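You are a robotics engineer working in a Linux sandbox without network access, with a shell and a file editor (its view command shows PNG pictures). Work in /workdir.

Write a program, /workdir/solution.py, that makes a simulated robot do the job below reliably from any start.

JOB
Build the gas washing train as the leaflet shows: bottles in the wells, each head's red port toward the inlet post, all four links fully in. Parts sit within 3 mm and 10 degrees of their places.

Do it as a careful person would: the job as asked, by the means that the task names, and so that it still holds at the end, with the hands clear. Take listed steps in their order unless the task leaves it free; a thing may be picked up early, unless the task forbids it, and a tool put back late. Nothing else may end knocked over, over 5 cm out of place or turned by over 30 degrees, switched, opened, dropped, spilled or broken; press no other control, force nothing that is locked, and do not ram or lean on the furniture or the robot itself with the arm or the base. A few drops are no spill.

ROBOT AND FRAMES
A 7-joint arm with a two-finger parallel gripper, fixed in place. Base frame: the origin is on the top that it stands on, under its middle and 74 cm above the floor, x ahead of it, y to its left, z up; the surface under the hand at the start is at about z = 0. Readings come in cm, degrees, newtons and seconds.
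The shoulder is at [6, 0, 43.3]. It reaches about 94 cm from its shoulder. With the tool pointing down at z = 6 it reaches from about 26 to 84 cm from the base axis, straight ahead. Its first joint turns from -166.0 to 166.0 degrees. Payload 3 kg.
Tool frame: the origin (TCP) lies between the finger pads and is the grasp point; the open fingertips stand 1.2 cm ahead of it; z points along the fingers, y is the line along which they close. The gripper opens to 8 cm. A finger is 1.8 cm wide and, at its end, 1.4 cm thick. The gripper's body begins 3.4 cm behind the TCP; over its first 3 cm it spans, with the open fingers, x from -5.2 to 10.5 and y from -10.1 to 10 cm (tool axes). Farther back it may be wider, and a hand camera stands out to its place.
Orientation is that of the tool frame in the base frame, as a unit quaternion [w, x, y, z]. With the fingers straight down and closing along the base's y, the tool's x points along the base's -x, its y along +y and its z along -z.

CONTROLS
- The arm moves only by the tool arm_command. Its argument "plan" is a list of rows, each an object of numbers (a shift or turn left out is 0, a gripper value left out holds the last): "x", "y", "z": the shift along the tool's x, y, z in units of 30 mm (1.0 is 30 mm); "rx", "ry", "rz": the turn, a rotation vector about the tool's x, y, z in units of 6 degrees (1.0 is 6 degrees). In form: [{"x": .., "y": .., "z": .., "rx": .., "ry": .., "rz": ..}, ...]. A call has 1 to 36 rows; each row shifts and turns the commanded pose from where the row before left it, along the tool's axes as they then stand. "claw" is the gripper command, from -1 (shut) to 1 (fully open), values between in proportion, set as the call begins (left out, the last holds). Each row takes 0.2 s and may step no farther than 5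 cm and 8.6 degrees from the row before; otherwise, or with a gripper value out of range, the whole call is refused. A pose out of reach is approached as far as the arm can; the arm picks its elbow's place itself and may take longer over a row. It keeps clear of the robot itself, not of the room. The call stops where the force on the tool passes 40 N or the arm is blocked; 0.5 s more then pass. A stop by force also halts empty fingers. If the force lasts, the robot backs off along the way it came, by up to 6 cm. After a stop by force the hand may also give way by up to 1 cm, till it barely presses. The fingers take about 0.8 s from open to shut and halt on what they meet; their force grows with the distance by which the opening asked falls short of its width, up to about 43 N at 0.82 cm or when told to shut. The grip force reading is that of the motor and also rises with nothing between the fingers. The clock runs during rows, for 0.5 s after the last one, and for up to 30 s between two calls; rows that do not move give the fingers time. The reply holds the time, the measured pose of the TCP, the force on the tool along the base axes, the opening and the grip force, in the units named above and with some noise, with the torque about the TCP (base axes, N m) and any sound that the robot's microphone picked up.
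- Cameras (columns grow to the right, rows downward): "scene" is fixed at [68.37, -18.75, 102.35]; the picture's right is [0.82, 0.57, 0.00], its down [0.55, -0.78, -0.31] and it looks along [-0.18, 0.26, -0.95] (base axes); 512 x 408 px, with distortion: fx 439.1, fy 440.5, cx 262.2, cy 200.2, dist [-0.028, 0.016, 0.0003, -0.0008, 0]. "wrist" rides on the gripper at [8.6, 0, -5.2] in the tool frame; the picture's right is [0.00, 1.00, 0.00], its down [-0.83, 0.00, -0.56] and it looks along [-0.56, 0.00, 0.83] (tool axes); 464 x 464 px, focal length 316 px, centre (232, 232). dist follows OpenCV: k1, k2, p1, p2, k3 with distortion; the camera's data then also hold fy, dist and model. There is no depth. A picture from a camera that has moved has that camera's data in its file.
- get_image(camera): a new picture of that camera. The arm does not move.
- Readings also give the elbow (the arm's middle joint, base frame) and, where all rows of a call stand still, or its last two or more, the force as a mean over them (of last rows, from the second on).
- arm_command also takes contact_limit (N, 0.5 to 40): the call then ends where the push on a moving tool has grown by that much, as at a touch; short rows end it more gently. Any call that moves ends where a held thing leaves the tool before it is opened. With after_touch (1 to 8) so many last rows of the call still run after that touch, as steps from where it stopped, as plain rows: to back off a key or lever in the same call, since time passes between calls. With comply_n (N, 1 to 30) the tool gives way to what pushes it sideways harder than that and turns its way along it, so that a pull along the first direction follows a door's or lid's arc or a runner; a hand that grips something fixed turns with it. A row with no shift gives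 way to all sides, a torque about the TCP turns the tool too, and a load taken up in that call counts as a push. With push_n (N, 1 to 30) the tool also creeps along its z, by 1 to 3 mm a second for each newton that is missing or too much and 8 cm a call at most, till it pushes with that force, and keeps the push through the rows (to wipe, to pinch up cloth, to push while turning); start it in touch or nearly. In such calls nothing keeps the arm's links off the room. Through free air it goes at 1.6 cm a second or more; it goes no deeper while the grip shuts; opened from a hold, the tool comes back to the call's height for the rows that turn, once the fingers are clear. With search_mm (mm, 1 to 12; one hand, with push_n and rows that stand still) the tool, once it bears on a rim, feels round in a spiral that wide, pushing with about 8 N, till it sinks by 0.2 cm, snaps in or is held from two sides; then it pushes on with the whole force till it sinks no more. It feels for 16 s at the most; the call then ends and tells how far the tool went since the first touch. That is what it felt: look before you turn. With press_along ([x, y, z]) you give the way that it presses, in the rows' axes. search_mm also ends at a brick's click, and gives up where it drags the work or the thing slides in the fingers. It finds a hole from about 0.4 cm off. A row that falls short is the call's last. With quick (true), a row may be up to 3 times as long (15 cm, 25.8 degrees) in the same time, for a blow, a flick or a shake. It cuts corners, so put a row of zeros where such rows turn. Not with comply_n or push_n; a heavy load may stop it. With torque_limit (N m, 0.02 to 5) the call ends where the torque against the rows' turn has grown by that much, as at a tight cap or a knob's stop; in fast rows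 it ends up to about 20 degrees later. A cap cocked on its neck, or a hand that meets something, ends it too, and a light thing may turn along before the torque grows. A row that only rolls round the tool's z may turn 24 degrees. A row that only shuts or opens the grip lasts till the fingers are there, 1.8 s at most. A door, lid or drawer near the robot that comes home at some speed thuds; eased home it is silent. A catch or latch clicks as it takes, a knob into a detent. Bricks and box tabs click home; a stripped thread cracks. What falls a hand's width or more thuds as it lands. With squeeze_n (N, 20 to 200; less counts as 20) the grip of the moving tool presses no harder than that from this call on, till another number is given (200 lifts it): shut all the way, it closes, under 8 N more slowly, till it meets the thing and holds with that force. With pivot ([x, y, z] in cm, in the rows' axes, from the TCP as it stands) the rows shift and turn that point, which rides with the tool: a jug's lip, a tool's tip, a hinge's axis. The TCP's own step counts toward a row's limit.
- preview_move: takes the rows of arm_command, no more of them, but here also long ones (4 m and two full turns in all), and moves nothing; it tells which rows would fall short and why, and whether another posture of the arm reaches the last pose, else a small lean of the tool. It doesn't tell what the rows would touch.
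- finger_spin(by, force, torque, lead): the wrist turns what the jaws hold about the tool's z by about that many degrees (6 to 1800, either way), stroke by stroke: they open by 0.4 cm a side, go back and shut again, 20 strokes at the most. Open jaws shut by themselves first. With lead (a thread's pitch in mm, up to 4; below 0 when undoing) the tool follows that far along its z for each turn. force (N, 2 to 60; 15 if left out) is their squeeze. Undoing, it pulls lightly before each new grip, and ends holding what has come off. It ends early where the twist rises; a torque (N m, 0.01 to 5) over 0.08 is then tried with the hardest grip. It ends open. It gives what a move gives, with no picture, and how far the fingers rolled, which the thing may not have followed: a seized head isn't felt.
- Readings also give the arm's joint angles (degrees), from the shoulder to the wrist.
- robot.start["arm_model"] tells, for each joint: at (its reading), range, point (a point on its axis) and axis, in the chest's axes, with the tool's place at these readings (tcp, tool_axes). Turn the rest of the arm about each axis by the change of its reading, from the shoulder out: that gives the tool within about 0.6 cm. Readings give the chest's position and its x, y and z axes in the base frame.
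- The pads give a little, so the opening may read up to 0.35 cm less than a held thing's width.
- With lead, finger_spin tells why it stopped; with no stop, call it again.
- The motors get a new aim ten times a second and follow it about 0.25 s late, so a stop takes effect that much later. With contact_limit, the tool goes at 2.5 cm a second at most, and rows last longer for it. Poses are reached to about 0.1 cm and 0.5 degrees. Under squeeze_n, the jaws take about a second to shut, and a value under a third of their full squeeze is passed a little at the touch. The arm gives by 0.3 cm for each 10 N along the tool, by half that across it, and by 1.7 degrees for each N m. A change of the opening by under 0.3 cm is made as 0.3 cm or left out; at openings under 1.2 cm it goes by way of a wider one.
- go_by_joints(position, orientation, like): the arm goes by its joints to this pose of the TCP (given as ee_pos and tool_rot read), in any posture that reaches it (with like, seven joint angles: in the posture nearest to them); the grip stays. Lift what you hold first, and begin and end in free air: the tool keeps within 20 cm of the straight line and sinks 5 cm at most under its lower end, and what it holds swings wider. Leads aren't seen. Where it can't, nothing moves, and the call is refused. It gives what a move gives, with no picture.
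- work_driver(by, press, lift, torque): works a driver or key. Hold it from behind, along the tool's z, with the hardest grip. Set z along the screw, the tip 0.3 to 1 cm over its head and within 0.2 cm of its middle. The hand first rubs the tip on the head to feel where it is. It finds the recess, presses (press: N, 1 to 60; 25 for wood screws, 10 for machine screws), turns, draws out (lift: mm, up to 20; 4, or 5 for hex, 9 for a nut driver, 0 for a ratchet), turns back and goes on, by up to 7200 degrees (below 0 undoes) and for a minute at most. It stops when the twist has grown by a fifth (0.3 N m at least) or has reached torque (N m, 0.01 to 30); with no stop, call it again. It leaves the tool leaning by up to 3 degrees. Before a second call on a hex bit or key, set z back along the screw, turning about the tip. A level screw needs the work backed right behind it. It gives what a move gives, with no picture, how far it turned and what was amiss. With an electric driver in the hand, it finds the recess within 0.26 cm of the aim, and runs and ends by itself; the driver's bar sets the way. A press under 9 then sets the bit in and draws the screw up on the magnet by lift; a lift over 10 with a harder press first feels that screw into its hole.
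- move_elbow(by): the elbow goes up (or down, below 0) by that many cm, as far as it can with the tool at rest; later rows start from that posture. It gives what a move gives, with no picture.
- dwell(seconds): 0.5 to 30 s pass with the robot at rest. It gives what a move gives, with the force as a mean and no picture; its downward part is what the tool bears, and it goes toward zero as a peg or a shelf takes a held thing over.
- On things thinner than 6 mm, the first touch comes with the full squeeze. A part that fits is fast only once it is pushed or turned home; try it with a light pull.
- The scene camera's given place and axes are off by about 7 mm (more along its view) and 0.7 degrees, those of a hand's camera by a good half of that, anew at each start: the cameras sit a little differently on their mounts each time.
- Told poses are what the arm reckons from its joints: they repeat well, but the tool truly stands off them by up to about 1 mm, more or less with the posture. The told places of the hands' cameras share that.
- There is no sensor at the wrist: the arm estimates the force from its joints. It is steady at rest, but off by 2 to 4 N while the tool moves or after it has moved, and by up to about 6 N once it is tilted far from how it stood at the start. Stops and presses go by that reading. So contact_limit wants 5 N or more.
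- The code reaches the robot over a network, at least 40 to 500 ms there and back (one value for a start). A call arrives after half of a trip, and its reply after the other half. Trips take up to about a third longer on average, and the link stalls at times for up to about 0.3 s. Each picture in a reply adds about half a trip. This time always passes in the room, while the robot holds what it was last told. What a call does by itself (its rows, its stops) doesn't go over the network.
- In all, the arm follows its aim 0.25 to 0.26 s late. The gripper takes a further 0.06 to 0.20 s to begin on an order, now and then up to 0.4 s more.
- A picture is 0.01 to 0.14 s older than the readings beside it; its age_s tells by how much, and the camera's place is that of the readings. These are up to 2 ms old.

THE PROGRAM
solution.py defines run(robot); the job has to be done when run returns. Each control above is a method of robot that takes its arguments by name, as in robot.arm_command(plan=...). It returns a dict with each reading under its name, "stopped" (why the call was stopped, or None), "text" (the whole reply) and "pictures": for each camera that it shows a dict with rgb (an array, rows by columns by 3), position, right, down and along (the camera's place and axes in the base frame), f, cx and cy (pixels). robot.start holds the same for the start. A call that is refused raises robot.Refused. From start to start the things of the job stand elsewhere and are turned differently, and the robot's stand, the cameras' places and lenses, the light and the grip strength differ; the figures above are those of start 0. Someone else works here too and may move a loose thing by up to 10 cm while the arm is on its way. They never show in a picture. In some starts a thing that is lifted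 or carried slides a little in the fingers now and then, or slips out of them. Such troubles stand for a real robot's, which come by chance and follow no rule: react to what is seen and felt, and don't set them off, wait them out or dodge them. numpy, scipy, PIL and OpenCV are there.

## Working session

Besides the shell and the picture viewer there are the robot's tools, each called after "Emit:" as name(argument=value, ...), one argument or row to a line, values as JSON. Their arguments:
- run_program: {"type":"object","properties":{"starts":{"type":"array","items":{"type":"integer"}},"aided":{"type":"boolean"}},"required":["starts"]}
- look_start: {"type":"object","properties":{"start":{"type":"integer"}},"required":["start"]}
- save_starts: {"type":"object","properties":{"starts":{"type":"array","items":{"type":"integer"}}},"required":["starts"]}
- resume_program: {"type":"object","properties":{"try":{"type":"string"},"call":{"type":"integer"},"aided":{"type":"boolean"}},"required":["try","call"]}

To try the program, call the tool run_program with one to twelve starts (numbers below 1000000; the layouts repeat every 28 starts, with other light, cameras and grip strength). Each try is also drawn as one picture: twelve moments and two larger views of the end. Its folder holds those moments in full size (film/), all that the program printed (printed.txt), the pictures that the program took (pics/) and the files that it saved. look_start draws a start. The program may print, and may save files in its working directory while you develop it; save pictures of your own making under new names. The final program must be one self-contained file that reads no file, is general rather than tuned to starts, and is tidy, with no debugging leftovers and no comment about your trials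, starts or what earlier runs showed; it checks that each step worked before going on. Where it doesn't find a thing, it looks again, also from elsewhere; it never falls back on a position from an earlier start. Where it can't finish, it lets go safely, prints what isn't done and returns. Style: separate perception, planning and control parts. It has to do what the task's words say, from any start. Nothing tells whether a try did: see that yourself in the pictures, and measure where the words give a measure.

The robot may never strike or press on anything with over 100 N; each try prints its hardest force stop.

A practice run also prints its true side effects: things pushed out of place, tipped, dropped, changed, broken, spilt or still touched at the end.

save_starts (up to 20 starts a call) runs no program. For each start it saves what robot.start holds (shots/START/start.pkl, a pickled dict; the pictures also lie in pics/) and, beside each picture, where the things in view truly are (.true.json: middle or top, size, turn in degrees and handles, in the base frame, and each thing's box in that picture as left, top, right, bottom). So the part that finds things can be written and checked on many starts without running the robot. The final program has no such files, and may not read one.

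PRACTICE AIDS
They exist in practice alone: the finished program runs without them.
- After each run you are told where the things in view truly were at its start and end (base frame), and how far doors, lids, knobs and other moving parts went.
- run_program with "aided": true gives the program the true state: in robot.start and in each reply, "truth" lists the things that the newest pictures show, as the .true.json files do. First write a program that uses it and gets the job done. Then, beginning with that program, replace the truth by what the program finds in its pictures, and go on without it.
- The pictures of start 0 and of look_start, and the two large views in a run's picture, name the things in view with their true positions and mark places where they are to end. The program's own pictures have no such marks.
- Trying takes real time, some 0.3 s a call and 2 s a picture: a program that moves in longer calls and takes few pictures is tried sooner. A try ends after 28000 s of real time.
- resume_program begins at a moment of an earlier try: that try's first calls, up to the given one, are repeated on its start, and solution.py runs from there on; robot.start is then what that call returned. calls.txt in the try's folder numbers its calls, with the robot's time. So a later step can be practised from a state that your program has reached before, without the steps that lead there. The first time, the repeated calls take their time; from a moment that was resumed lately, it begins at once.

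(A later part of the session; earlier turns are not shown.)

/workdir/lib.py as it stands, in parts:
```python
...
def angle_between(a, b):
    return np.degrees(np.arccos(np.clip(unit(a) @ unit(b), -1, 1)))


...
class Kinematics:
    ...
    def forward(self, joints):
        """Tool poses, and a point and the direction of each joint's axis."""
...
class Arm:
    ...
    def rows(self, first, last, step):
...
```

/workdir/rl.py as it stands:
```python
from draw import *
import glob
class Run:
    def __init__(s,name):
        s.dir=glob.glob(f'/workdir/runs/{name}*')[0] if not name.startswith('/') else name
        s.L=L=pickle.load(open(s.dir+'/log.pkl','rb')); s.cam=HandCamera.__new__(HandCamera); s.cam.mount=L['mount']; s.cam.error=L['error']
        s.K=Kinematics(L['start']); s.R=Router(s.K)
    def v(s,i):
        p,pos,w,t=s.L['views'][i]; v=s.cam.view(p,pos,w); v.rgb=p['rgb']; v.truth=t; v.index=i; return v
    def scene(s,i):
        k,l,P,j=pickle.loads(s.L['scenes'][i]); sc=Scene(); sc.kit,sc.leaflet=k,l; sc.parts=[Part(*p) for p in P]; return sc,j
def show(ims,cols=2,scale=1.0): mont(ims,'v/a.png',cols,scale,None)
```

Emit:
run_program(
  starts=[0,2,5,8,10,12,14,15,16,18,19,21],
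  aided=true,
)

```text
start 0: the program ran to its end; ended at 568 s after 367 calls; force stops 0; side effects: none; picture: runs/015_start0/film.png
truly, at the start (base frame, cm): bottle head middle [83.0, 1.4, 6.9], turned 25.0 degrees; tube link middle [77.1, 6.3, 3.3], turned 107.0 degrees; gas washing bottle middle [44.9, 20.5, 5.3], turned -136.0 degrees; bottle head middle [83.0, 7.6, 6.9], turned -40.0 degrees; tube link middle [56.0, 1.2, 3.3], turned 0.0 degrees; gas washing bottle middle [29.1, -3.2, 5.3], turned 91.0 degrees; bottle head middle [83.0, 13.8, 6.9], turned 15.0 degrees; tube link middle [64.5, 4.7, 3.3], turned 85.0 degrees; gas washing bottle middle [32.8, 5.2, 5.3], turned 0.0 degrees; bottle head middle [83.0, 20.0, 6.9], turned -20.0 degrees; tube link middle [52.2, 25.7, 1.2], turned -145.0 degrees; bottle block middle [59.0, 13.7, 6.9], turned 0.0 degrees; gas train kit board middle [59.5, 10.7, 4.7], turned 0.0 degrees; gas train leaflet middle [63.9, 40.7, 13.3], turned 10.0 degrees
truly, at the end (base frame, cm): gas washing bottle middle [65.1, 13.6, 6.5], turned 1.0 degrees; bottle head middle [54.0, 13.6, 8.3], turned 1.0 degrees; tube link middle [56.8, 13.6, 13.9], turned -180.0 degrees; gas washing bottle middle [70.8, 13.7, 6.5], turned -105.0 degrees; bottle head middle [65.2, 13.6, 8.3], turned 0.0 degrees; tube link middle [62.5, 13.6, 13.9], turned 0.0 degrees; gas washing bottle middle [59.6, 13.7, 6.5], turned 12.0 degrees; bottle head middle [70.8, 13.6, 8.3], turned 5.0 degrees; tube link middle [67.9, 13.6, 13.9], turned 180.0 degrees; gas washing bottle middle [54.0, 13.6, 6.5], turned -45.0 degrees; bottle head middle [59.6, 13.6, 8.3], turned 0.0 degrees; tube link middle [52.2, 25.7, 1.2], turned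 -145.0 degrees; bottle block middle [59.0, 13.7, 6.9], turned 0.0 degrees; gas train leaflet middle [63.9, 40.7, 13.3], turned 10.0 degrees; gas train kit board middle [59.5, 10.7, 4.7], turned 0.0 degrees
something unknown is in the way; looking again
no way was found to go on; looking again
no way was found to go on; looking again
no way was found to go on; looking again
no way was found to go on; looking again
no way was found to go on; looking again
Not done: link 1

start 2: the program ran to its end; ended at 570 s after 378 calls; force stops 0; side effects: none; picture: runs/015_start2/film.png
truly, at the start (base frame, cm): gas washing bottle middle [35.1, -3.6, 5.3], turned -139.0 degrees; bottle head middle [78.0, -3.6, 6.9], turned 25.0 degrees; tube link middle [50.1, -6.5, 3.3], turned -180.0 degrees; gas washing bottle middle [26.2, -8.2, 5.3], turned 99.0 degrees; bottle head middle [78.0, 2.6, 6.9], turned -40.0 degrees; tube link middle [61.2, 1.4, 3.3], turned -172.0 degrees; gas washing bottle middle [28.2, 17.8, 5.3], turned -156.0 degrees; bottle head middle [78.0, 8.8, 6.9], turned 15.0 degrees; tube link middle [52.1, 0.5, 3.3], turned -146.0 degrees; gas washing bottle middle [27.8, 0.2, 5.3], turned 0.0 degrees; bottle head middle [78.0, 15.0, 6.9], turned -20.0 degrees; tube link middle [85.2, -4.7, 1.7], turned -9.0 degrees; bottle block middle [54.0, 8.7, 6.9], turned 0.0 degrees; gas train kit board middle [54.5, 5.7, 4.7], turned 0.0 degrees
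truly, at the end (base frame, cm): bottle head middle [48.9, 8.6, 8.3], turned 1.0 degrees; gas washing bottle middle [65.8, 8.7, 6.5], turned 37.0 degrees; bottle head middle [65.8, 8.7, 8.3], turned 0.0 degrees; tube link middle [85.2, -4.7, 1.7], turned -9.0 degrees; gas train kit board middle [54.5, 5.7, 4.7], turned 0.0 degrees; bottle block middle [54.0, 8.7, 6.9], turned 0.0 degrees
something unknown is in the way; looking again
no way was found to go on; looking again
no way was found to go on; looking again
no way was found to go on; looking again
no way was found to go on; looking again
no way was found to go on; looking again
Not done: link 1

start 5: the program ran to its end; ended at 1100 s after 898 calls; force stops 0; side effects: none; picture: runs/015_start5/film.png
truly, at the start (base frame, cm): gas washing bottle middle [44.6, 21.5, 5.3], turned 147.0 degrees; bottle head middle [83.0, 1.4, 6.9], turned 25.0 degrees; tube link middle [58.0, -3.6, 3.3], turned -172.0 degrees; gas washing bottle middle [23.3, -5.9, 1.6], turned 91.0 degrees; bottle head middle [83.0, 7.6, 6.9], turned -40.0 degrees; tube link middle [58.1, 4.4, 3.3], turned -118.0 degrees; gas washing bottle middle [39.4, 9.6, 5.3], turned 64.0 degrees; bottle head middle [83.0, 13.8, 6.9], turned 15.0 degrees; tube link middle [50.3, 5.8, 3.3], turned 9.0 degrees; gas washing bottle middle [32.8, 5.2, 5.3], turned 0.0 degrees; bottle head middle [83.0, 20.0, 6.9], turned -20.0 degrees; tube link middle [63.9, 23.6, 1.7], turned 43.0 degrees; bottle block middle [59.0, 13.7, 6.9], turned 0.0 degrees; gas train kit board middle [59.5, 10.7, 4.7], turned 0.0 degrees
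truly, at the end (base frame, cm): gas washing bottle middle [70.7, 13.6, 6.5], turned 140.0 degrees; bottle head middle [53.9, 13.7, 8.3], turned 1.0 degrees; tube link middle [62.3, 13.7, 13.9], turned 180.0 degrees; gas washing bottle middle [65.1, 13.6, 6.5], turned 34.0 degrees; bottle head middle [65.1, 13.7, 8.3], turned 1.0 degrees; tube link middle [67.8, 13.6, 13.9], turned 177.0 degrees; gas washing bottle middle [59.6, 13.7, 6.5], turned 99.0 degrees; bottle head middle [70.7, 13.5, 8.3], turned 2.0 degrees; tube link middle [56.8, 13.7, 13.9], turned 0.0 degrees; gas washing bottle middle [54.0, 13.7, 6.5], turned -17.0 degrees; bottle head middle [59.5, 13.7, 8.3], turned 0.0 degrees; tube link middle [38.7, 20.6, 1.7], turned -91.0 degrees; bottle block middle [59.0, 13.6, 6.9], turned 0.0 degrees; gas train kit board middle [59.5, 10.7, 4.7], turned 0.0 degrees; gas train leaflet middle [61.4, 42.5, 13.3], turned -13.0 degrees
no clear way was found; looking again
no clear way was found; looking again
no clear way was found; trying again
no clear way was found; trying again
no clear way was found; trying again
no clear way was found; looking again
no clear way was found; trying again
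no clear way was found; trying again
no clear way was found; trying again
no clear way was found; looking again
no clear way was found; trying again
no clear way was found; trying again
no clear way was found; trying again
no clear way was found; looking again
no clear way was found; trying again
no clear way was found; trying again
no clear way was found; trying again
no clear way was found; looking again
no clear way was found; trying again
no clear way was found; trying again
no clear way was found; trying again
Not done: link 1

start 8: the program ran to its end; ended at 592 s after 342 calls; force stops 0; side effects: none; picture: runs/015_start8/film.png
truly, at the start (base frame, cm): gas washing bottle middle [24.2, 26.2, 5.3], turned 145.0 degrees; bottle head middle [64.8, 52.6, 6.9], turned 70.0 degrees; tube link middle [19.5, 33.3, 3.3], turned -72.0 degrees; gas washing bottle middle [31.9, 13.5, 5.3], turned 52.0 degrees; bottle head middle [60.4, 57.0, 6.9], turned 5.0 degrees; tube link middle [48.5, 43.7, 3.3], turned 151.0 degrees; gas washing bottle middle [37.3, 53.0, 5.3], turned 83.0 degrees; bottle head middle [56.0, 61.4, 6.9], turned 60.0 degrees; tube link middle [46.8, 37.3, 3.3], turned 39.0 degrees; gas washing bottle middle [26.6, 19.8, 5.3], turned 45.0 degrees; bottle head middle [51.6, 65.8, 6.9], turned 25.0 degrees; tube link middle [60.0, 39.8, 0.9], turned -180.0 degrees; bottle block middle [39.1, 44.3, 6.9], turned 45.0 degrees; gas train leaflet middle [14.9, 62.0, 13.3], turned 55.0 degrees; gas train kit board middle [41.6, 42.6, 4.7], turned 45.0 degrees
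truly, at the end (base frame, cm): gas washing bottle middle [35.5, 40.7, 6.5], turned 142.0 degrees; bottle head middle [35.5, 40.8, 8.3], turned 46.0 degrees; gas washing bottle middle [47.4, 52.7, 6.5], turned 27.0 degrees; bottle head middle [47.4, 52.7, 8.3], turned 46.0 degrees; tube link middle [37.5, 42.8, 13.9], turned 45.0 degrees; gas washing bottle middle [39.4, 44.7, 6.5], turned 29.0 degrees; bottle head middle [39.5, 44.8, 8.3], turned 46.0 degrees; tube link middle [60.0, 39.8, 0.9], turned -180.0 degrees; gas train kit board middle [41.6, 42.6, 4.7], turned 45.0 degrees; bottle block middle [39.1, 44.3, 6.9], turned 45.0 degrees
no way was found to go on; looking again
no way was found to go on; looking again
no way was found to go on; looking again
no way was found to go on; looking again
no way was found to go on; looking again
no way was found to go on; looking again
Not done: link 1

start 10: the program ran to its end; ended at 694 s after 609 calls; force stops 0; side effects: none; picture: runs/015_start10/film.png
truly, at the start (base frame, cm): bottle head middle [78.0, -3.6, 6.9], turned 25.0 degrees; tube link middle [51.4, 17.9, 3.3], turned 114.0 degrees; gas washing bottle middle [28.6, -6.2, 5.3], turned -70.0 degrees; bottle head middle [78.0, 2.6, 6.9], turned -40.0 degrees; tube link middle [54.9, 2.8, 3.3], turned -164.0 degrees; gas washing bottle middle [36.2, -3.9, 5.3], turned 56.0 degrees; bottle head middle [78.0, 8.8, 6.9], turned 15.0 degrees; tube link middle [61.3, 3.0, 3.3], turned -14.0 degrees; gas washing bottle middle [27.8, 0.2, 5.3], turned 0.0 degrees; bottle head middle [78.0, 15.0, 6.9], turned -20.0 degrees; tube link middle [60.0, -7.5, 1.7], turned -133.0 degrees; bottle block middle [54.0, 8.7, 6.9], turned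 0.0 degrees; gas train kit board middle [54.5, 5.7, 4.7], turned 0.0 degrees
truly, at the end (base frame, cm): gas washing bottle middle [60.1, 8.7, 6.5], turned 121.0 degrees; bottle head middle [78.0, -3.6, 6.9], turned 25.0 degrees; tube link middle [51.4, 17.9, 3.3], turned 114.0 degrees; gas washing bottle middle [28.1, -6.6, 5.3], turned -35.0 degrees; bottle head middle [78.0, 2.6, 6.9], turned -40.0 degrees; tube link middle [54.9, 2.8, 3.3], turned -164.0 degrees; gas washing bottle middle [65.7, 8.6, 6.5], turned 105.0 degrees; bottle head middle [78.0, 8.8, 6.9], turned 15.0 degrees; tube link middle [61.3, 3.0, 3.3], turned -14.0 degrees; gas washing bottle middle [29.4, 5.7, 5.3], turned 3.0 degrees; bottle head middle [78.0, 15.0, 6.9], turned -20.0 degrees; tube link middle [60.0, -7.5, 1.7], turned -133.0 degrees; bottle block middle [54.0, 8.7, 6.9], turned 0.0 degrees; gas train kit board middle [54.5, 5.7, 4.7], turned 0.0 degrees
no clear way was found; looking again
no clear way was found; looking again
no clear way was found; trying again
no clear way was found; trying again
no clear way was found; trying again
no clear way was found; looking again
no clear way was found; trying again
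no clear way was found; trying again
no clear way was found; trying again
no clear way was found; looking again
no clear way was found; trying again
no clear way was found; trying again
no clear way was found; trying again
no clear way was found; looking again
no clear way was found; trying again
no clear way was found; trying again
no clear way was found; trying again
no clear way was found; looking again
no clear way was found; trying again
no clear way was found; trying again
no clear way was found; trying again
Not done: bottle 1, bottle 2, head 1, head 2, head 3, head 4, link 1, link 2, link 3, link 4

start 12: the program ran to its end; ended at 474 s after 326 calls; force stops 0; side effects: none; picture: runs/015_start12/film.png
truly, at the start (base frame, cm): gas washing bottle middle [41.2, 19.4, 5.3], turned 149.0 degrees; bottle head middle [83.0, 1.4, 6.9], turned 25.0 degrees; tube link middle [41.7, -2.4, 3.3], turned 28.0 degrees; gas washing bottle middle [41.8, 7.6, 5.3], turned 172.0 degrees; bottle head middle [83.0, 7.6, 6.9], turned -40.0 degrees; tube link middle [56.0, 1.2, 3.3], turned 0.0 degrees; gas washing bottle middle [53.4, 21.4, 5.3], turned 170.0 degrees; bottle head middle [83.0, 13.8, 6.9], turned 15.0 degrees; tube link middle [50.4, 6.4, 3.3], turned 74.0 degrees; gas washing bottle middle [32.8, 5.2, 5.3], turned 0.0 degrees; bottle head middle [83.0, 20.0, 6.9], turned -20.0 degrees; tube link middle [68.5, -2.3, 3.3], turned -155.0 degrees; bottle block middle [59.0, 13.7, 6.9], turned 0.0 degrees; gas train kit board middle [59.5, 10.7, 4.7], turned 0.0 degrees
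truly, at the end (base frame, cm): gas washing bottle middle [53.9, 13.7, 6.5], turned -169.0 degrees; bottle head middle [54.0, 13.7, 8.3], turned 1.0 degrees; tube link middle [51.2, 13.7, 13.9], turned 1.0 degrees; gas washing bottle middle [59.5, 13.7, 6.5], turned -148.0 degrees; bottle head middle [65.2, 13.6, 8.3], turned 1.0 degrees; tube link middle [62.4, 13.6, 13.9], turned 0.0 degrees; gas washing bottle middle [65.2, 13.7, 6.5], turned 129.0 degrees; bottle head middle [70.8, 13.7, 8.3], turned 2.0 degrees; tube link middle [68.0, 13.7, 13.9], turned 1.0 degrees; gas washing bottle middle [70.8, 13.7, 6.5], turned -109.0 degrees; bottle head middle [59.6, 13.7, 8.3], turned -1.0 degrees; tube link middle [56.7, 13.7, 13.9], turned 179.0 degrees; bottle block middle [59.0, 13.7, 6.9], turned 0.0 degrees; gas train kit board middle [59.5, 10.7, 4.7], turned 0.0 degrees; gas train leaflet middle [65.1, 40.3, 13.3], turned -6.0 degrees
no clear way was found; looking again
The gas washing train is built.

start 14: the program ran to its end; ended at 488 s after 379 calls; force stops 0; side effects: none; picture: runs/015_start14/film.png
truly, at the start (base frame, cm): gas washing bottle middle [34.5, 5.1, 5.3], turned 117.0 degrees; bottle head middle [78.0, -3.6, 6.9], turned 25.0 degrees; tube link middle [25.8, -7.1, 3.3], turned 27.0 degrees; gas washing bottle middle [26.2, 12.8, 5.3], turned -112.0 degrees; bottle head middle [78.0, 2.6, 6.9], turned -40.0 degrees; tube link middle [58.8, 1.1, 3.3], turned -1.0 degrees; gas washing bottle middle [52.5, 15.4, 5.3], turned -114.0 degrees; bottle head middle [78.0, 8.8, 6.9], turned 15.0 degrees; tube link middle [58.1, -3.8, 3.3], turned 0.0 degrees; gas washing bottle middle [27.8, 0.2, 5.3], turned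 0.0 degrees; bottle head middle [78.0, 15.0, 6.9], turned -20.0 degrees; tube link middle [68.2, 21.2, 0.9], turned -66.0 degrees; gas train leaflet middle [59.0, 36.2, 13.3], turned 5.0 degrees; bottle block middle [54.0, 8.7, 6.9], turned 0.0 degrees; gas train kit board middle [54.5, 5.7, 4.7], turned 0.0 degrees
truly, at the end (base frame, cm): gas washing bottle middle [48.9, 8.7, 6.5], turned 147.0 degrees; bottle head middle [78.0, -3.6, 6.9], turned 25.0 degrees; tube link middle [25.8, -7.1, 3.3], turned 27.0 degrees; gas washing bottle middle [26.3, 15.2, 5.3], turned -42.0 degrees; bottle head middle [78.0, 2.6, 6.9], turned -40.0 degrees; tube link middle [36.5, 18.2, 3.3], turned -30.0 degrees; gas washing bottle middle [60.1, 8.6, 6.5], turned -114.0 degrees; bottle head middle [78.0, 8.8, 6.9], turned 15.0 degrees; tube link middle [58.1, -3.8, 3.3], turned 0.0 degrees; gas washing bottle middle [54.5, 8.6, 6.5], turned 68.0 degrees; bottle head middle [78.0, 15.0, 6.9], turned -20.0 degrees; tube link middle [68.2, 21.2, 0.9], turned -66.0 degrees; bottle block middle [54.0, 8.7, 6.9], turned 0.0 degrees; gas train kit board middle [54.5, 5.7, 4.7], turned 0.0 degrees; gas train leaflet middle [59.0, 36.2, 13.3], turned 5.0 degrees
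no clear way was found; looking again
a link is no longer where it was; trying again
no clear way was found; looking again
no clear way was found; looking again
no clear way was found; looking again
a link is no longer where it was; trying again
something unknown is in the way; trying again
no clear way was found; looking again
no clear way was found; trying again
no clear way was found; trying again
no clear way was found; trying again
no clear way was found; looking again
no clear way was found; trying again
no clear way was found; trying again
no clear way was found; trying again
Not done: bottle 4, head 1, head 2, head 3, head 4, link 1, link 2, link 3, link 4

start 15: the program ran to its end; ended at 263 s after 157 calls; force stops 0; side effects: none; picture: runs/015_start15/film.png
truly, at the start (base frame, cm): gas washing bottle middle [46.6, 55.6, 5.3], turned -163.0 degrees; bottle head middle [57.7, 59.7, 6.9], turned 70.0 degrees; tube link middle [28.8, 21.0, 0.9], turned 61.0 degrees; gas washing bottle middle [23.1, 56.3, 5.3], turned 121.0 degrees; bottle head middle [53.3, 64.1, 6.9], turned 5.0 degrees; tube link middle [39.0, 48.4, 3.3], turned -86.0 degrees; gas washing bottle middle [18.3, 53.2, 5.3], turned -166.0 degrees; bottle head middle [48.9, 68.4, 6.9], turned 60.0 degrees; tube link middle [34.5, 40.6, 3.3], turned 45.0 degrees; gas washing bottle middle [19.5, 26.9, 5.3], turned 45.0 degrees; bottle head middle [44.5, 72.8, 6.9], turned 25.0 degrees; tube link middle [28.6, 61.9, 1.7], turned 133.0 degrees; bottle block middle [32.0, 51.4, 6.9], turned 45.0 degrees; gas train leaflet middle [8.3, 68.6, 13.3], turned 51.0 degrees; gas train kit board middle [34.5, 49.6, 4.7], turned 45.0 degrees
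truly, at the end (base frame, cm): gas washing bottle middle [36.4, 55.7, 6.5], turned -125.0 degrees; bottle head middle [57.7, 59.7, 6.9], turned 70.0 degrees; tube link middle [28.8, 21.0, 0.9], turned 61.0 degrees; gas washing bottle middle [23.1, 56.3, 5.3], turned 121.0 degrees; bottle head middle [53.3, 64.1, 6.9], turned 5.0 degrees; tube link middle [6.4, 47.2, 2.3], turned 129.0 degrees; gas washing bottle middle [18.3, 53.2, 5.3], turned -166.0 degrees; bottle head middle [48.9, 68.4, 6.9], turned 60.0 degrees; tube link middle [15.8, 38.0, 3.3], turned 75.0 degrees; gas washing bottle middle [19.5, 26.9, 5.3], turned 45.0 degrees; bottle head middle [44.5, 72.8, 6.9], turned 25.0 degrees; tube link middle [28.6, 61.9, 1.7], turned 133.0 degrees; bottle block middle [32.0, 51.4, 6.9], turned 45.0 degrees; gas train kit board middle [34.5, 49.6, 4.7], turned 45.0 degrees; gas train leaflet middle [8.3, 68.6, 13.3], turned 51.0 degrees
the link is not in the fingers; looking again
the bottle is not in the fingers; looking again
a bottle is not where it should be; looking again
a bottle is not where it should be; looking again
a bottle is not where it should be; looking again
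a bottle is not where it should be; looking again
Not done: bottle 1, bottle 2, bottle 4, head 1, head 2, head 3, head 4, link 1, link 2, link 3, link 4

start 16: the program ran to its end; ended at 696 s after 353 calls; force stops 0; side effects: none; picture: runs/015_start16/film.png
truly, at the start (base frame, cm): gas washing bottle middle [72.7, -3.1, 5.3], turned -112.0 degrees; bottle head middle [83.0, -8.6, 6.9], turned 25.0 degrees; tube link middle [36.5, -9.6, 3.3], turned -142.0 degrees; gas washing bottle middle [56.4, 11.2, 5.3], turned 99.0 degrees; bottle head middle [83.0, -2.4, 6.9], turned -40.0 degrees; tube link middle [50.4, -6.7, 3.3], turned -179.0 degrees; gas washing bottle middle [46.6, -11.7, 5.3], turned -17.0 degrees; bottle head middle [83.0, 3.8, 6.9], turned 15.0 degrees; tube link middle [61.6, -4.4, 3.3], turned 48.0 degrees; gas washing bottle middle [32.8, -4.8, 5.3], turned 0.0 degrees; bottle head middle [83.0, 10.0, 6.9], turned -20.0 degrees; tube link middle [66.4, 12.9, 3.3], turned -49.0 degrees; gas train leaflet middle [63.6, 29.8, 13.3], turned 5.0 degrees; bottle block middle [59.0, 3.7, 6.9], turned 0.0 degrees
truly, at the end (base frame, cm): gas washing bottle middle [65.1, 3.7, 6.5], turned -131.0 degrees; bottle head middle [83.0, -8.6, 6.9], turned 25.0 degrees; tube link middle [36.5, -9.6, 3.3], turned -142.0 degrees; gas washing bottle middle [59.5, 3.7, 6.5], turned 108.0 degrees; bottle head middle [83.0, -2.4, 6.9], turned -40.0 degrees; tube link middle [31.0, 10.7, 3.3], turned 59.0 degrees; gas washing bottle middle [70.7, 3.7, 6.5], turned 69.0 degrees; bottle head middle [83.0, 3.8, 6.9], turned 15.0 degrees; tube link middle [43.8, 10.7, 1.7], turned 90.0 degrees; gas washing bottle middle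 [56.3, 18.2, 1.6], turned -85.0 degrees; bottle head middle [83.0, 10.0, 6.9], turned -20.0 degrees; tube link middle [66.4, 12.9, 3.3], turned -49.0 degrees; bottle block middle [59.0, 3.7, 6.9], turned 0.0 degrees; gas train kit board middle [59.5, 0.7, 4.7], turned 0.0 degrees
a link is no longer where it was; looking again
something unknown is in the way; trying again
something was touched on the way down; trying again
something was touched on the way down; trying again
no way was found to go on; looking again
no way was found to go on; looking again
no way was found to go on; looking again
no way was found to go on; looking again
no way was found to go on; looking again
Not done: bottle 1, head 1, head 2, head 3, head 4, link 1, link 2, link 3, link 4

start 18: the program ran to its end; ended at 543 s after 329 calls; force stops 0; side effects: none; picture: runs/015_start18/film.png
truly, at the start (base frame, cm): gas washing bottle middle [64.2, 20.3, 5.3], turned 108.0 degrees; bottle head middle [78.0, 1.4, 6.9], turned 25.0 degrees; tube link middle [40.3, -0.1, 3.3], turned 171.0 degrees; gas washing bottle middle [29.0, -0.7, 5.3], turned -72.0 degrees; bottle head middle [78.0, 7.6, 6.9], turned -40.0 degrees; tube link middle [48.8, 1.1, 3.3], turned 116.0 degrees; gas washing bottle middle [32.5, 29.4, 2.1], turned -33.0 degrees; bottle head middle [78.0, 13.8, 6.9], turned 15.0 degrees; tube link middle [56.4, 6.3, 3.3], turned 167.0 degrees; gas washing bottle middle [27.8, 5.2, 5.3], turned 0.0 degrees; bottle head middle [78.0, 20.0, 6.9], turned -20.0 degrees; tube link middle [72.9, 19.4, 3.3], turned -102.0 degrees; gas train leaflet middle [49.9, 41.7, 13.3], turned -5.0 degrees; bottle block middle [54.0, 13.7, 6.9], turned 0.0 degrees
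truly, at the end (base frame, cm): gas washing bottle middle [54.5, 13.6, 6.5], turned 56.0 degrees; bottle head middle [78.0, 1.4, 6.9], turned 25.0 degrees; tube link middle [40.3, -0.1, 3.3], turned 171.0 degrees; gas washing bottle middle [49.0, 13.7, 6.5], turned -19.0 degrees; bottle head middle [78.0, 7.6, 6.9], turned -40.0 degrees; tube link middle [48.8, 1.1, 3.3], turned 116.0 degrees; gas washing bottle middle [60.1, 13.6, 6.5], turned -30.0 degrees; bottle head middle [78.0, 13.8, 6.9], turned 15.0 degrees; tube link middle [70.7, 0.3, 3.3], turned 140.0 degrees; gas washing bottle middle [29.6, 6.1, 5.3], turned 50.0 degrees; bottle head middle [78.0, 20.0, 6.9], turned -20.0 degrees; tube link middle [66.5, 23.3, 3.3], turned -150.0 degrees; bottle block middle [54.0, 13.7, 6.9], turned 0.0 degrees; gas train kit board middle [54.5, 10.7, 4.7], turned 0.0 degrees; gas train leaflet middle [49.9, 41.7, 13.3], turned -5.0 degrees
the link is not in the fingers; looking again
a link is no longer where it was; looking again
no clear way was found; looking again
no clear way was found; looking again
no clear way was found; looking again
no clear way was found; looking again
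Not done: bottle 4, head 1, head 2, head 3, head 4, link 1, link 2, link 3, link 4

start 19: the program ran to its end; ended at 499 s after 328 calls; force stops 0; side effects: none; picture: runs/015_start19/film.png
truly, at the start (base frame, cm): gas washing bottle middle [35.4, 23.8, 5.3], turned -108.0 degrees; bottle head middle [61.2, 56.2, 6.9], turned 70.0 degrees; tube link middle [17.5, 36.7, 3.3], turned -116.0 degrees; gas washing bottle middle [31.5, 32.0, 5.3], turned 139.0 degrees; bottle head middle [56.8, 60.5, 6.9], turned 5.0 degrees; tube link middle [45.8, 49.4, 3.3], turned 40.0 degrees; gas washing bottle middle [32.6, 55.9, 5.3], turned 156.0 degrees; bottle head middle [52.5, 64.9, 6.9], turned 60.0 degrees; tube link middle [44.0, 44.3, 3.3], turned 117.0 degrees; gas washing bottle middle [23.0, 23.3, 5.3], turned 45.0 degrees; bottle head middle [48.1, 69.3, 6.9], turned 25.0 degrees; tube link middle [38.4, 60.7, 3.3], turned -103.0 degrees; bottle block middle [35.6, 47.9, 6.9], turned 45.0 degrees; gas train kit board middle [38.0, 46.1, 4.7], turned 45.0 degrees
truly, at the end (base frame, cm): gas washing bottle middle [43.9, 56.2, 6.5], turned -85.0 degrees; bottle head middle [32.0, 44.3, 8.3], turned 44.0 degrees; tube link middle [41.8, 54.1, 13.9], turned -137.0 degrees; gas washing bottle middle [39.9, 52.3, 6.5], turned -155.0 degrees; bottle head middle [39.9, 52.2, 8.3], turned 45.0 degrees; tube link middle [30.0, 42.4, 13.9], turned 45.0 degrees; gas washing bottle middle [32.0, 44.3, 6.5], turned 148.0 degrees; bottle head middle [43.9, 56.1, 8.3], turned 45.0 degrees; tube link middle [34.0, 46.3, 13.9], turned 46.0 degrees; gas washing bottle middle [35.9, 48.3, 6.5], turned 10.0 degrees; bottle head middle [36.0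, 48.3, 8.3], turned 43.0 degrees; tube link middle [37.9, 50.2, 13.9], turned -134.0 degrees; bottle block middle [35.6, 47.9, 6.9], turned 45.0 degrees; gas train kit board middle [38.0, 46.1, 4.7], turned 45.0 degrees; gas train leaflet middle [15.1, 69.2, 13.3], turned 35.0 degrees
something unknown is in the way; looking again
The gas washing train is built.

start 21: the program ran to its end; ended at 468 s after 333 calls; force stops 0; side effects: none; picture: runs/015_start21/film.png
truly, at the start (base frame, cm): gas washing bottle middle [59.6, 21.0, 5.3], turned -175.0 degrees; bottle head middle [83.0, 1.4, 6.9], turned 25.0 degrees; tube link middle [72.6, -2.7, 3.3], turned -166.0 degrees; gas washing bottle middle [45.1, 21.9, 5.3], turned 69.0 degrees; bottle head middle [83.0, 7.6, 6.9], turned -40.0 degrees; tube link middle [57.3, 5.8, 3.3], turned 44.0 degrees; gas washing bottle middle [36.6, 20.5, 5.3], turned 7.0 degrees; bottle head middle [83.0, 13.8, 6.9], turned 15.0 degrees; tube link middle [63.2, 1.2, 3.3], turned 0.0 degrees; gas washing bottle middle [32.8, 5.2, 5.3], turned 0.0 degrees; bottle head middle [83.0, 20.0, 6.9], turned -20.0 degrees; tube link middle [45.4, 6.1, 3.3], turned 170.0 degrees; gas train leaflet middle [53.9, 40.3, 13.3], turned 4.0 degrees; bottle block middle [59.0, 13.7, 6.9], turned 0.0 degrees; gas train kit board middle [59.5, 10.7, 4.7], turned 0.0 degrees
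truly, at the end (base frame, cm): gas washing bottle middle [70.7, 13.7, 6.5], turned 179.0 degrees; bottle head middle [54.0, 13.7, 8.3], turned 1.0 degrees; tube link middle [62.4, 13.7, 13.9], turned 179.0 degrees; gas washing bottle middle [59.6, 13.7, 6.5], turned 47.0 degrees; bottle head middle [65.2, 13.7, 8.3], turned 0.0 degrees; tube link middle [56.9, 13.7, 13.9], turned 0.0 degrees; gas washing bottle middle [65.2, 13.7, 6.5], turned 43.0 degrees; bottle head middle [70.8, 13.8, 8.3], turned 0.0 degrees; tube link middle [68.0, 13.7, 13.9], turned 2.0 degrees; gas washing bottle middle [53.9, 13.7, 6.5], turned -2.0 degrees; bottle head middle [59.6, 13.7, 8.3], turned 1.0 degrees; tube link middle [51.1, 13.7, 13.9], turned 180.0 degrees; bottle block middle [59.0, 13.7, 6.9], turned 0.0 degrees; gas train kit board middle [59.5, 10.7, 4.7], turned 0.0 degrees; gas train leaflet middle [53.9, 40.3, 13.3], turned 4.0 degrees
the bottle is not in the fingers; looking again
The gas washing train is built.
```

```bash
cd /workdir; for s in 10 14 18 12; do echo "== $s"; grep -E "MOVE|TROUBLE|REFUSED|POSTURE|stop:" runs/015_start$s/dev.txt | head -14 | cut -c1-200; done
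```

```text
== 10
  23.4 #13   POSTURE [-14, -3, -1, 142, -9, 82, -13] got [-8, -3, -8, 142, -9, 82, -13]
  64.2 #33 MOVE 0 bottle (-21.65 8.35 1.00 t0.0 y11.1) SEAT (5.60 0.00 2.20 t0.0 y180.0) w3.2 lean 0/0 cost 0.0 0.9 0.1 cpu 1
  94.7 #50   stop: stopped in row 9: the force on the tool changed by as much as was asked; the commanded pos F [-2.1, 2.0, 2.5] w 3.17
  98.0 #53 MOVE 1 bottle (-26.71 -8.48 1.00 t0.0 y-6.0) SEAT (0.00 0.00 2.20 t0.0 y-165.0) w3.2 lean 0/0 cost 0.0 2.0 0.5 cpu 5
 104.9 #54   POSTURE [34, 10, -43, 159, -154, -15, -177] got [40, 11, -49, 159, -150, -16, -182]
 121.9 #62 TROUBLE no clear way was found
 125.3 #63   POSTURE [49, 13, -45, 155, -149, -18, -175] got [54, 14, -51, 156, -144, -18, -180]
 136.3 #69   stop: stopped in row 11: the force on the tool changed by as much as was asked; the commanded po F [0.6, -0.8, 2.5] w 3.17
 150.1 #78 MOVE 2 bottle (-18.32 -12.60 1.00 t0.0 y4.6) SEAT (11.20 0.00 2.20 t0.0 y135.0) w3.2 lean 0/0 cost 0.0 1.3 0.1 cpu 3
 183.6 #95   stop: stopped in row 9: the force on the tool changed by as much as was asked; the commanded pos F [-0.5, 1.0, 1.0] w 3.17
 186.8 #98 MOVE 3 bottle (-25.90 -14.89 1.00 t0.0 y-4.8) SEAT (0.00 0.00 2.20 t0.0 y-30.0) w3.2 lean 0/0 cost 0.0 2.0 0.5 cpu 5
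 213.1 #108   REFUSED [-76, 9, 68, 156, 158, -22, 76] -> [36, 15, -24, 139, 14, 28, 31] [54.5   8.65 20.85] it found no way there; nothing moved
 213.1 #108   REFUSED [-76, 9, 68, 156, 158, -22, 76] -> [-20, 12, 22, 147, 86, 3, 53] [50.37 -5.2  20.  ] it found no way there; nothing moved
 215.8 #109   REFUSED [-111, 10, 103, 156, 158, -28, 76] -> [36, 15, -24, 139, 14, 28, 31] [54.5   8.65 20.85] it found no way there; nothing moved
== 14
  56.0 #35 MOVE 0 link (4.20 -7.62 1.00 t0.0 y-0.4) PARK (-18.00 9.50 1.00 t0.0 y150.0) w1.3 lean 0/0 cost 0.0 0.4 0.9 cpu 1
  83.0 #51   stop: stopped in row 9: the force on the tool changed by as much as was asked; the commanded pos F [0.7, 0.2, 1.6] w 1.25
  86.0 #54 MOVE 1 bottle (-20.02 -3.57 1.00 t0.0 y17.1) SEAT (-5.60 0.00 2.20 t0.0 y-165.0) w3.2 lean 15/15 cost 1.0 0.7 0.1 cpu 3
 113.4 #72   stop: stopped in row 9: the force on the tool changed by as much as was asked; the commanded pos F [-1.2, -0.9, 1.4] w 3.1
 116.4 #75 MOVE 2 bottle (-28.33 4.18 1.00 t0.0 y-24.0) SEAT (0.00 0.00 2.20 t0.0 y-165.0) w3.2 lean 0/0 cost 0.0 1.8 0.5 cpu 4
 121.3 #76   POSTURE [67, 13, -44, 155, -150, -18, -175] got [72, 14, -50, 156, -145, -18, -182]
 136.8 #85   REFUSED [82, 8, -55, 154, -163, -22, -159] -> [9, 18, 1, 139, -1, 23, -184] [54.45  8.68 17.91] it found no way there; nothing moved
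 136.8 #85   REFUSED [82, 8, -55, 154, -163, -22, -159] -> [46, 13, -27, 146, -82, 0, -172] [46.74 20.69 20.44] it found no way there; nothing moved
 139.0 #86   REFUSED [125, 8, -98, 155, -163, -28, -160] -> [9, 18, 1, 139, -1, 23, -184] [54.45  8.68 17.91] it found no way there; nothing moved
 139.0 #86   REFUSED [125, 8, -98, 155, -163, -28, -160] -> [67, 13, -49, 147, -82, -2, -172] [47.72 20.69 22.56] it found no way there; nothing moved
 139.0 #86   REFUSED [125, 8, -98, 155, -163, -28, -160] -> [9, 14, 1, 139, -1, 27, -184] [54.45  8.68 20.91] it found no way there; nothing moved
 139.0 #86   REFUSED [125, 8, -98, 155, -163, -28, -160] -> [67, 11, -49, 147, -82, 0, -172] [48.15 20.65 23.6 ] it found no way there; nothing moved
 140.5 #87   REFUSED [125, 8, -99, 155, -163, -28, -160] -> [9, 14, 1, 139, -1, 27, -184] [54.45  8.68 20.91] it found no way there; nothing moved
 140.5 #87   REFUSED [125, 8, -99, 155, -163, -28, -160] -> [67, 11, -49, 147, -82, 0, -172] [48.12 20.54 23.55] it found no way there; nothing moved
== 18
  55.7 #35 MOVE 0 link (1.89 -7.40 1.00 t0.0 y167.6) PARK (-21.50 2.00 1.00 t0.0 y0.0) w1.3 lean 0/0 cost 0.0 0.9 1.2 cpu 1
  74.6 #44   stop: stopped in row 6: the held thing left the tool; the commanded pose is now the measured one F [-0.2, -1.7, 0.7] w 0.0
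  74.6 #44 TROUBLE the link is not in the fingers
  94.7 #58 MOVE 1 bottle (-22.04 11.50 1.44 t81.5 y90.3) PARK (-28.72 4.85 2.60 t90.0 y-150.0) w3.2 lean 7/15 cost 0.0 0.6 0.6 cpu 3
 126.1 #74   stop: stopped in row 12: the force on the tool changed by as much as was asked; the commanded po F [1.1, -2.0, 1.6] w 3.08
 129.3 #77 MOVE 2 bottle (-28.70 4.68 2.60 t90.0 y29.1) PARK (-28.72 4.85 2.60 t90.0 y-150.0) w3.2 lean 15/15 cost 0.0 0.2 0.4 cpu 4
 158.6 #95 MOVE 3 bottle (-28.69 4.82 2.60 t90.0 y30.3) SEAT (5.60 -0.00 2.20 t0.0 y-45.0) w3.2 lean 32/58 cost 0.5 2.1 1.3 cpu 2
 176.9 #106   REFUSED [34, 9, 4, 146, 4, 57, 5] -> [-2, 45, 3, 91, 36, 91, -149] [60.31 13.45 20.45] it found no way there; nothing moved
 191.3 #115   stop: stopped in row 9: the force on the tool changed by as much as was asked; the commanded pos F [0.9, 2.9, 2.8] w 3.04
 194.5 #118 MOVE 4 bottle (9.70 6.68 1.00 t0.0 y-8.7) SEAT (11.20 -0.00 2.20 t0.0 y-165.0) w3.2 lean 0/0 cost 0.0 0.2 0.0 cpu 1
 211.2 #129 TROUBLE a link is no longer where it was
 212.9 #130   POSTURE [34, 6, 0, 161, 0, 13, -146] got [28, 6, 6, 161, -3, 13, -144]
 223.1 #136   stop: stopped in row 12: the force on the tool changed by as much as was asked; the commanded po F [-0.2, -1.7, 3.8] w 3.14
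 231.8 #143   POSTURE [21, -4, -1, 138, -2, 88, -14] got [12, -4, 9, 138, -2, 88, -14]
== 12
   4.9 #3   POSTURE [11, 3, 5, 128, -28, 60, -59] got [21, 3, -5, 128, -27, 60, -60]
  13.3 #9   POSTURE [71, 31, -35, 149, 69, -14, -178] got [74, 32, -39, 152, 58, -13, -167]
  25.3 #16   POSTURE [21, 4, 3, 133, 17, 78, 13] got [14, 4, 10, 133, 17, 78, 13]
  43.1 #29 MOVE 0 bottle (-18.34 5.76 1.00 t0.0 y9.5) SEAT (-5.60 0.00 2.20 t0.0 y-15.0) w3.2 lean 0/0 cost 0.0 0.4 0.2 cpu 1
  81.0 #46   stop: stopped in row 9: the force on the tool changed by as much as was asked; the commanded pos F [0.1, -0.9, 1.5] w 3.17
  84.0 #49 MOVE 1 bottle (-17.75 -6.07 1.00 t0.0 y15.9) SEAT (0.00 0.00 2.20 t0.0 y30.0) w3.2 lean 0/0 cost 0.0 0.3 0.1 cpu 1
 109.8 #66   stop: stopped in row 9: the force on the tool changed by as much as was asked; the commanded pos F [0.8, -1.8, 1.5] w 3.17
 112.7 #69 MOVE 2 bottle (-6.11 7.76 1.00 t0.0 y-2.0) SEAT (5.60 0.00 2.20 t0.0 y45.0) w3.2 lean 0/0 cost 0.0 0.2 0.1 cpu 1
 138.9 #87   stop: stopped in row 9: the force on the tool changed by as much as was asked; the commanded pos F [0.8, -1.9, 1.6] w 3.17
 141.9 #90 MOVE 3 bottle (-26.75 -8.50 1.00 t0.0 y-8.0) SEAT (11.20 0.00 2.20 t0.0 y45.0) w3.2 lean 0/0 cost 0.0 1.6 0.5 cpu 3
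 162.5 #100   REFUSED [-38, 14, 57, 149, 152, -26, 67] -> [12, 39, 0, 101, 0, 40, -33] [70.7  13.77 17.9 ] it found no way there; nothing moved
 162.5 #100   REFUSED [-38, 14, 57, 149, 152, -26, 67] -> [-13, 27, 29, 125, 76, 7, 17] [64.58 11.88 21.86] it found no way there; nothing moved
 164.3 #101   REFUSED [-52, 10, 70, 148, 161, -30, 57] -> [12, 39, 0, 101, 0, 40, -33] [70.7  13.77 17.9 ] it found no way there; nothing moved
 164.3 #101   REFUSED [-52, 10, 70, 148, 161, -30, 57] -> [-20, 25, 35, 124, 80, 5, 12] [66.   10.07 25.22] it found no way there; nothing moved
```

```bash
cd /workdir && ls runs/015_start10; sed -n 105,114p runs/015_start10/calls.txt | cut -c1-330; python3 -c "
from rl import *
r=Run('015_start10'); print(r.K.low,r.K.high)"; grep -h REFUSED runs/015_start{0,2,5,8,15,16,18,19,21}/dev.txt | cut -c1-130 | awk '{$1="";$2=""; print}' | sort -u | head -40
```

```text
calls.txt
dev.txt
film
film.png
log.pkl
pics
printed.txt
solution.py
105 207.2 s arm_command
106 208.9 s arm_command
107 211.1 s arm_command
108 213.1 s go_by_joints
109 215.8 s go_by_joints
110 218.9 s go_by_joints
111 222.2 s go_by_joints
112 225.6 s go_by_joints
113 229.2 s go_by_joints
114 232.4 s go_by_joints
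[-164.  -99. -164.   26. -164.  -33. -209.] [164.  99. 164. 174. 164. 179. 119.]
  REFUSED [-100, 11, 107, 157, 156, -28, 74] -> [-42, 1, 53, 139, 78, 20, 23] [59.39 9.21 33.59] it found no way ther
  REFUSED [-100, 11, 107, 157, 156, -28, 74] -> [-42, 4, 53, 144, 78, 12, 23] [56.31 6.32 29.06] it found no way ther
  REFUSED [-100, 11, 107, 157, 156, -28, 74] -> [16, -4, 0, 131, 0, 53, -29] [54.53 13.64 38. ] it found no way there
  REFUSED [-100, 11, 107, 157, 156, -28, 74] -> [16, -9, 0, 122, 0, 67, -29] [54.53 13.64 48. ] it found no way there
  REFUSED [-101, 11, 106, 157, 158, -28, 72] -> [-43, 13, 53, 147, 79, 0, 21] [53.04 2.97 23.16] it found no way ther
  REFUSED [-101, 11, 106, 157, 158, -28, 72] -> [-43, 8, 53, 146, 79, 5, 21] [54.11 3.8 25.52] it found no way there
  REFUSED [-101, 11, 106, 157, 158, -28, 72] -> [16, 15, 0, 137, 0, 28, -29] [54.53 13.64 20.89] it found no way there
  REFUSED [-101, 11, 106, 157, 158, -28, 72] -> [16, 6, 0, 136, 0, 38, -29] [54.52 13.63 28. ] it found no way there;
  REFUSED [-102, 10, 107, 157, 158, -28, 72] -> [-43, 3, 54, 144, 79, 12, 21] [56.45 5.98 29.38] it found no way ther
  REFUSED [-102, 10, 107, 157, 158, -28, 72] -> [-43, 8, 54, 146, 79, 5, 21] [54.09 3.93 25.56] it found no way there
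  REFUSED [-102, 10, 107, 157, 158, -28, 72] -> [16, -4, 0, 131, 0, 53, -29] [54.53 13.64 38. ] it found no way there
  REFUSED [-102, 10, 107, 157, 158, -28, 72] -> [16, 6, 0, 136, 0, 38, -29] [54.52 13.63 28. ] it found no way there;
  REFUSED [-11, 21, 2, 145, -3, 14, -97] -> [73, 16, -59, 150, -146, -25, -167] [31.03 10.67 20. ] it found no way the
  REFUSED [-61, 7, 65, 156, 162, -22, 66] -> [-23, 11, 33, 146, 81, 3, 18] [52.52 2.12 21.95] it found no way there;
  REFUSED [-61, 7, 65, 156, 162, -22, 66] -> [16, 15, 0, 137, 0, 28, -29] [54.53 13.64 20.89] it found no way there; n
  REFUSED [-65, 15, 21, 169, -128, 6, -97] -> [76, -59, -44, 163, -38, 72, -206] [30.93 15.58 38. ] it found no way th
  REFUSED [-66, 8, 64, 156, 162, -22, 71] -> [14, 25, 0, 126, 0, 29, -31] [59.54 13.62 17.94] it found no way there; n
  REFUSED [-72, 7, 79, 158, 160, -21, 72] -> [9, 25, 0, 127, 0, 28, -51] [60.06 8.75 17.9 ] it found no way there; not
  REFUSED [-93, 8, 78, 158, 159, -21, 74] -> [8, 31, 0, 115, 0, 34, -37] [65.66 8.75 17.9 ] it found no way there; no
  REFUSED [-99, 12, 106, 157, 154, -28, 76] -> [-42, 1, 53, 140, 77, 19, 24] [59.22 9.46 33.24] it found no way there
  REFUSED [-99, 12, 106, 157, 154, -28, 76] -> [16, -9, 0, 122, 0, 67, -29] [54.53 13.64 48. ] it found no way there;
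  REFUSED [100, -2, -49, 143, 137, -30, -95] -> [-25, -1, -1, 155, 57, 79, 23] [37.96 1.67 28. ] it found no way the
  REFUSED [100, -2, -49, 143, 137, -30, -95] -> [-25, -1, -1, 155, 57, 79, 23] [37.97 1.7 28. ] it found no way the
  REFUSED [100, -2, -49, 143, 137, -30, -95] -> [-25, 15, 0, 152, 61, 72, 13] [37.96 1.67 20. ] it found no way ther
  REFUSED [100, -2, -49, 143, 137, -30, -95] -> [-25, 15, 0, 152, 61, 72, 13] [37.97 1.7 20. ] it found no way ther
  REFUSED [100, -2, -49, 143, 137, -30, -95] -> [-26, -17, -2, 155, 53, 89, 36] [37.96 1.67 38. ] it found no way th
  REFUSED [100, -2, -49, 143, 137, -30, -95] -> [-26, -17, -2, 155, 53, 89, 36] [37.97 1.7 38. ] it found no way th
  REFUSED [100, -2, -49, 143, 137, -30, -95] -> [-26, -28, -3, 150, 52, 99, 49] [37.96 1.67 48. ] it found no way th
  REFUSED [100, -2, -49, 143, 137, -30, -95] -> [-26, -28, -3, 150, 52, 99, 49] [37.97 1.7 48. ] it found no way th
  REFUSED [100, -2, -49, 143, 137, -30, -95] -> [37, -10, -26, 149, 95, 29, -29] [52.96 13.05 34.71] it found no way t
  REFUSED [100, -2, -49, 143, 137, -30, -95] -> [37, -10, -26, 149, 95, 30, -29] [52.98 13.09 34.69] it found no way t
  REFUSED [100, -2, -49, 143, 137, -30, -95] -> [37, -15, -26, 146, 95, 35, -23] [54.81 14.69 41.74] it found no way t
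  REFUSED [100, -2, -49, 143, 137, -30, -95] -> [37, -15, -26, 147, 95, 35, -23] [54.79 14.64 41.76] it found no way t
  REFUSED [100, -2, -49, 143, 137, -30, -95] -> [37, -2, -25, 149, 97, 24, -36] [51.69 10.91 28.03] it found no way th
  REFUSED [100, -2, -49, 143, 137, -30, -95] -> [37, -2, -25, 149, 97, 24, -36] [51.7 10.92 28.06] it found no way th
  REFUSED [100, -2, -49, 143, 137, -30, -95] -> [38, -1, -25, 149, 97, 25, -36] [51.72 10.95 28.02] it found no way th
  REFUSED [100, -2, -49, 143, 137, -30, -95] -> [38, 6, -24, 147, 99, 21, -41] [51.33 9.11 23.43] it found no way the
  REFUSED [100, -2, -49, 143, 137, -30, -95] -> [38, 6, -24, 147, 99, 21, -41] [51.35 9.14 23.4 ] it found no way the
  REFUSED [100, 4, -50, 144, 139, -23, -94] -> [-25, -1, -1, 155, 57, 79, 23] [37.96 1.67 28. ] it found no way ther
  REFUSED [100, 4, -50, 144, 139, -23, -94] -> [38, 2, -25, 150, 98, 28, -36] [50.57 11.33 25.64] it found no way ther
```

```bash
cd /workdir && cat > t9.py <<'EOF'
from rl import *
import re
r=Run('015_start10'); K=r.K; seen=set(); rows=[]
for f in glob.glob('runs/015_start*/dev.txt'):
    for l in open(f):
        m=re.search(r'REFUSED (\[.*?\]) -> (\[.*?\])',l)
        if m and m.group(0) not in seen:
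            seen.add(m.group(0)); a,b=np.array(eval(m[1]),float),np.array(eval(m[2]),float)
            T=K.forward(np.linspace(a,b,40))[0]; up=T[0,2,:3]; upe=T[-1,2,:3]
            t0=[angle_between(t[2,:3],up) for t in T]; t1=[angle_between(t[2,:3],upe) for t in T]
            line=np.linspace(T[0,:3,3],T[-1,:3,3],100); dev=max(np.linalg.norm(line-t[:3,3],axis=1).min() for t in T)
            rows.append((max(t0),t0[-1],max(np.minimum(t0,t1)),dev,T[:,2,3].min()-min(T[0,2,3],T[-1,2,3]),f[9:17],a.astype(int).tolist(),b.astype(int).tolist()))
rows.sort()
for x in rows[:14]+rows[14::25]: print('maxtilt %.0f end %.0f both %.0f dev %.0f sink %.1f'%x[:5],*x[5:])
EOF
python3 t9.py
```

```text
maxtilt 17 end 17 both 12 dev 4 sink 0.0 start16/ [19, 10, -15, 153, -59, 0, -149] [46, 21, -35, 152, -130, -16, -186]
maxtilt 18 end 18 both 11 dev 4 sink 0.0 start16/ [31, 18, -28, 148, -75, -6, -131] [73, 16, -59, 150, -146, -25, -167]
maxtilt 18 end 0 both 18 dev 11 sink 0.0 start16/ [-11, 21, 2, 145, -3, 14, -97] [73, 16, -59, 150, -146, -25, -167]
maxtilt 19 end 19 both 11 dev 6 sink -1.8 start10/ [-110, 15, 103, 157, 149, -30, 81] [-41, -2, 52, 161, 74, 2, 69]
maxtilt 20 end 20 both 11 dev 6 sink -1.9 start10/ [-111, 13, 104, 157, 152, -29, 77] [-42, -3, 52, 161, 76, 3, 67]
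maxtilt 20 end 20 both 11 dev 6 sink -1.9 start10/ [-110, 13, 104, 157, 152, -29, 84] [-41, -3, 51, 161, 76, 3, 71]
maxtilt 20 end 1 both 20 dev 14 sink -2.4 start10/ [-110, 15, 103, 157, 149, -30, 81] [28, -20, 0, 165, 0, 34, 58]
maxtilt 20 end 20 both 11 dev 6 sink -2.0 start10/ [-110, 14, 104, 157, 151, -30, 79] [-41, -3, 52, 161, 75, 2, 68]
maxtilt 20 end 1 both 20 dev 14 sink -2.4 start10/ [-110, 14, 104, 157, 151, -30, 79] [28, -20, 0, 165, 0, 34, 58]
maxtilt 20 end 20 both 15 dev 6 sink -2.1 start10/ [-109, 13, 102, 157, 153, -29, 83] [-41, -3, 52, 161, 77, 2, 10]
maxtilt 20 end 1 both 20 dev 14 sink -2.1 start10/ [-111, 13, 104, 157, 152, -29, 77] [28, -20, 0, 165, 0, 34, 58]
maxtilt 20 end 1 both 20 dev 14 sink -2.2 start10/ [-110, 13, 104, 157, 152, -29, 84] [28, -20, -1, 165, 0, 34, 58]
maxtilt 20 end 1 both 20 dev 14 sink -2.1 start10/ [-109, 13, 102, 157, 153, -29, 83] [26, -20, 1, 165, 1, 34, -63]
maxtilt 20 end 1 both 20 dev 14 sink -2.3 start10/ [-109, 14, 103, 157, 151, -29, 86] [28, -20, -1, 165, 0, 34, 58]
maxtilt 20 end 20 both 11 dev 6 sink -2.0 start10/ [-110, 12, 102, 156, 154, -29, 80] [-41, -4, 50, 161, 77, 3, 69]
maxtilt 23 end 1 both 23 dev 7 sink -1.1 start14/ [-71, 7, 77, 158, 162, -22, 75] [36, 15, -24, 139, 13, 28, 31]
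maxtilt 25 end 25 both 14 dev 3 sink -0.1 start14/ [-51, 10, 69, 148, 161, -30, 56] [-7, 13, 22, 143, 87, -1, 44]
maxtilt 27 end 1 both 27 dev 12 sink -1.3 start10/ [-112, 10, 104, 156, 158, -28, 77] [41, 5, -31, 138, 4, 37, 37]
maxtilt 30 end 30 both 17 dev 4 sink -0.8 start14/ [-51, 10, 69, 148, 161, -30, 56] [-5, 7, 19, 143, 82, 4, 47]
maxtilt 32 end 1 both 32 dev 14 sink -1.2 start10/ [-109, 12, 102, 156, 154, -29, 81] [44, -7, -34, 133, -5, 53, 44]
maxtilt 35 end 35 both 23 dev 3 sink -0.8 start12/ [-38, 14, 57, 149, 152, -26, 67] [-13, 27, 29, 125, 76, 7, 17]
maxtilt 37 end 2 both 37 dev 15 sink -0.4 start14/ [117, 8, -84, 152, -164, -28, -153] [9, -6, 2, 133, 0, 52, -185]
maxtilt 40 end 1 both 39 dev 17 sink -0.8 start10/ [-110, 12, 102, 156, 156, -28, 78] [46, -14, -33, 124, -8, 68, 47]
maxtilt 42 end 42 both 28 dev 8 sink -0.5 start10/ [-109, 13, 102, 157, 153, -29, 83] [-109, 2, 51, 136, 76, 18, 47]
maxtilt 50 end 50 both 27 dev 2 sink 0.0 start5/d [100, -2, -49, 143, 137, -30, -95] [38, -1, -25, 149, 97, 25, -36]
maxtilt 90 end 90 both 57 dev 13 sink -2.2 start5/d [97, 4, -47, 143, 140, -24, -94] [-25, -1, -1, 155, 57, 79, 23]
```

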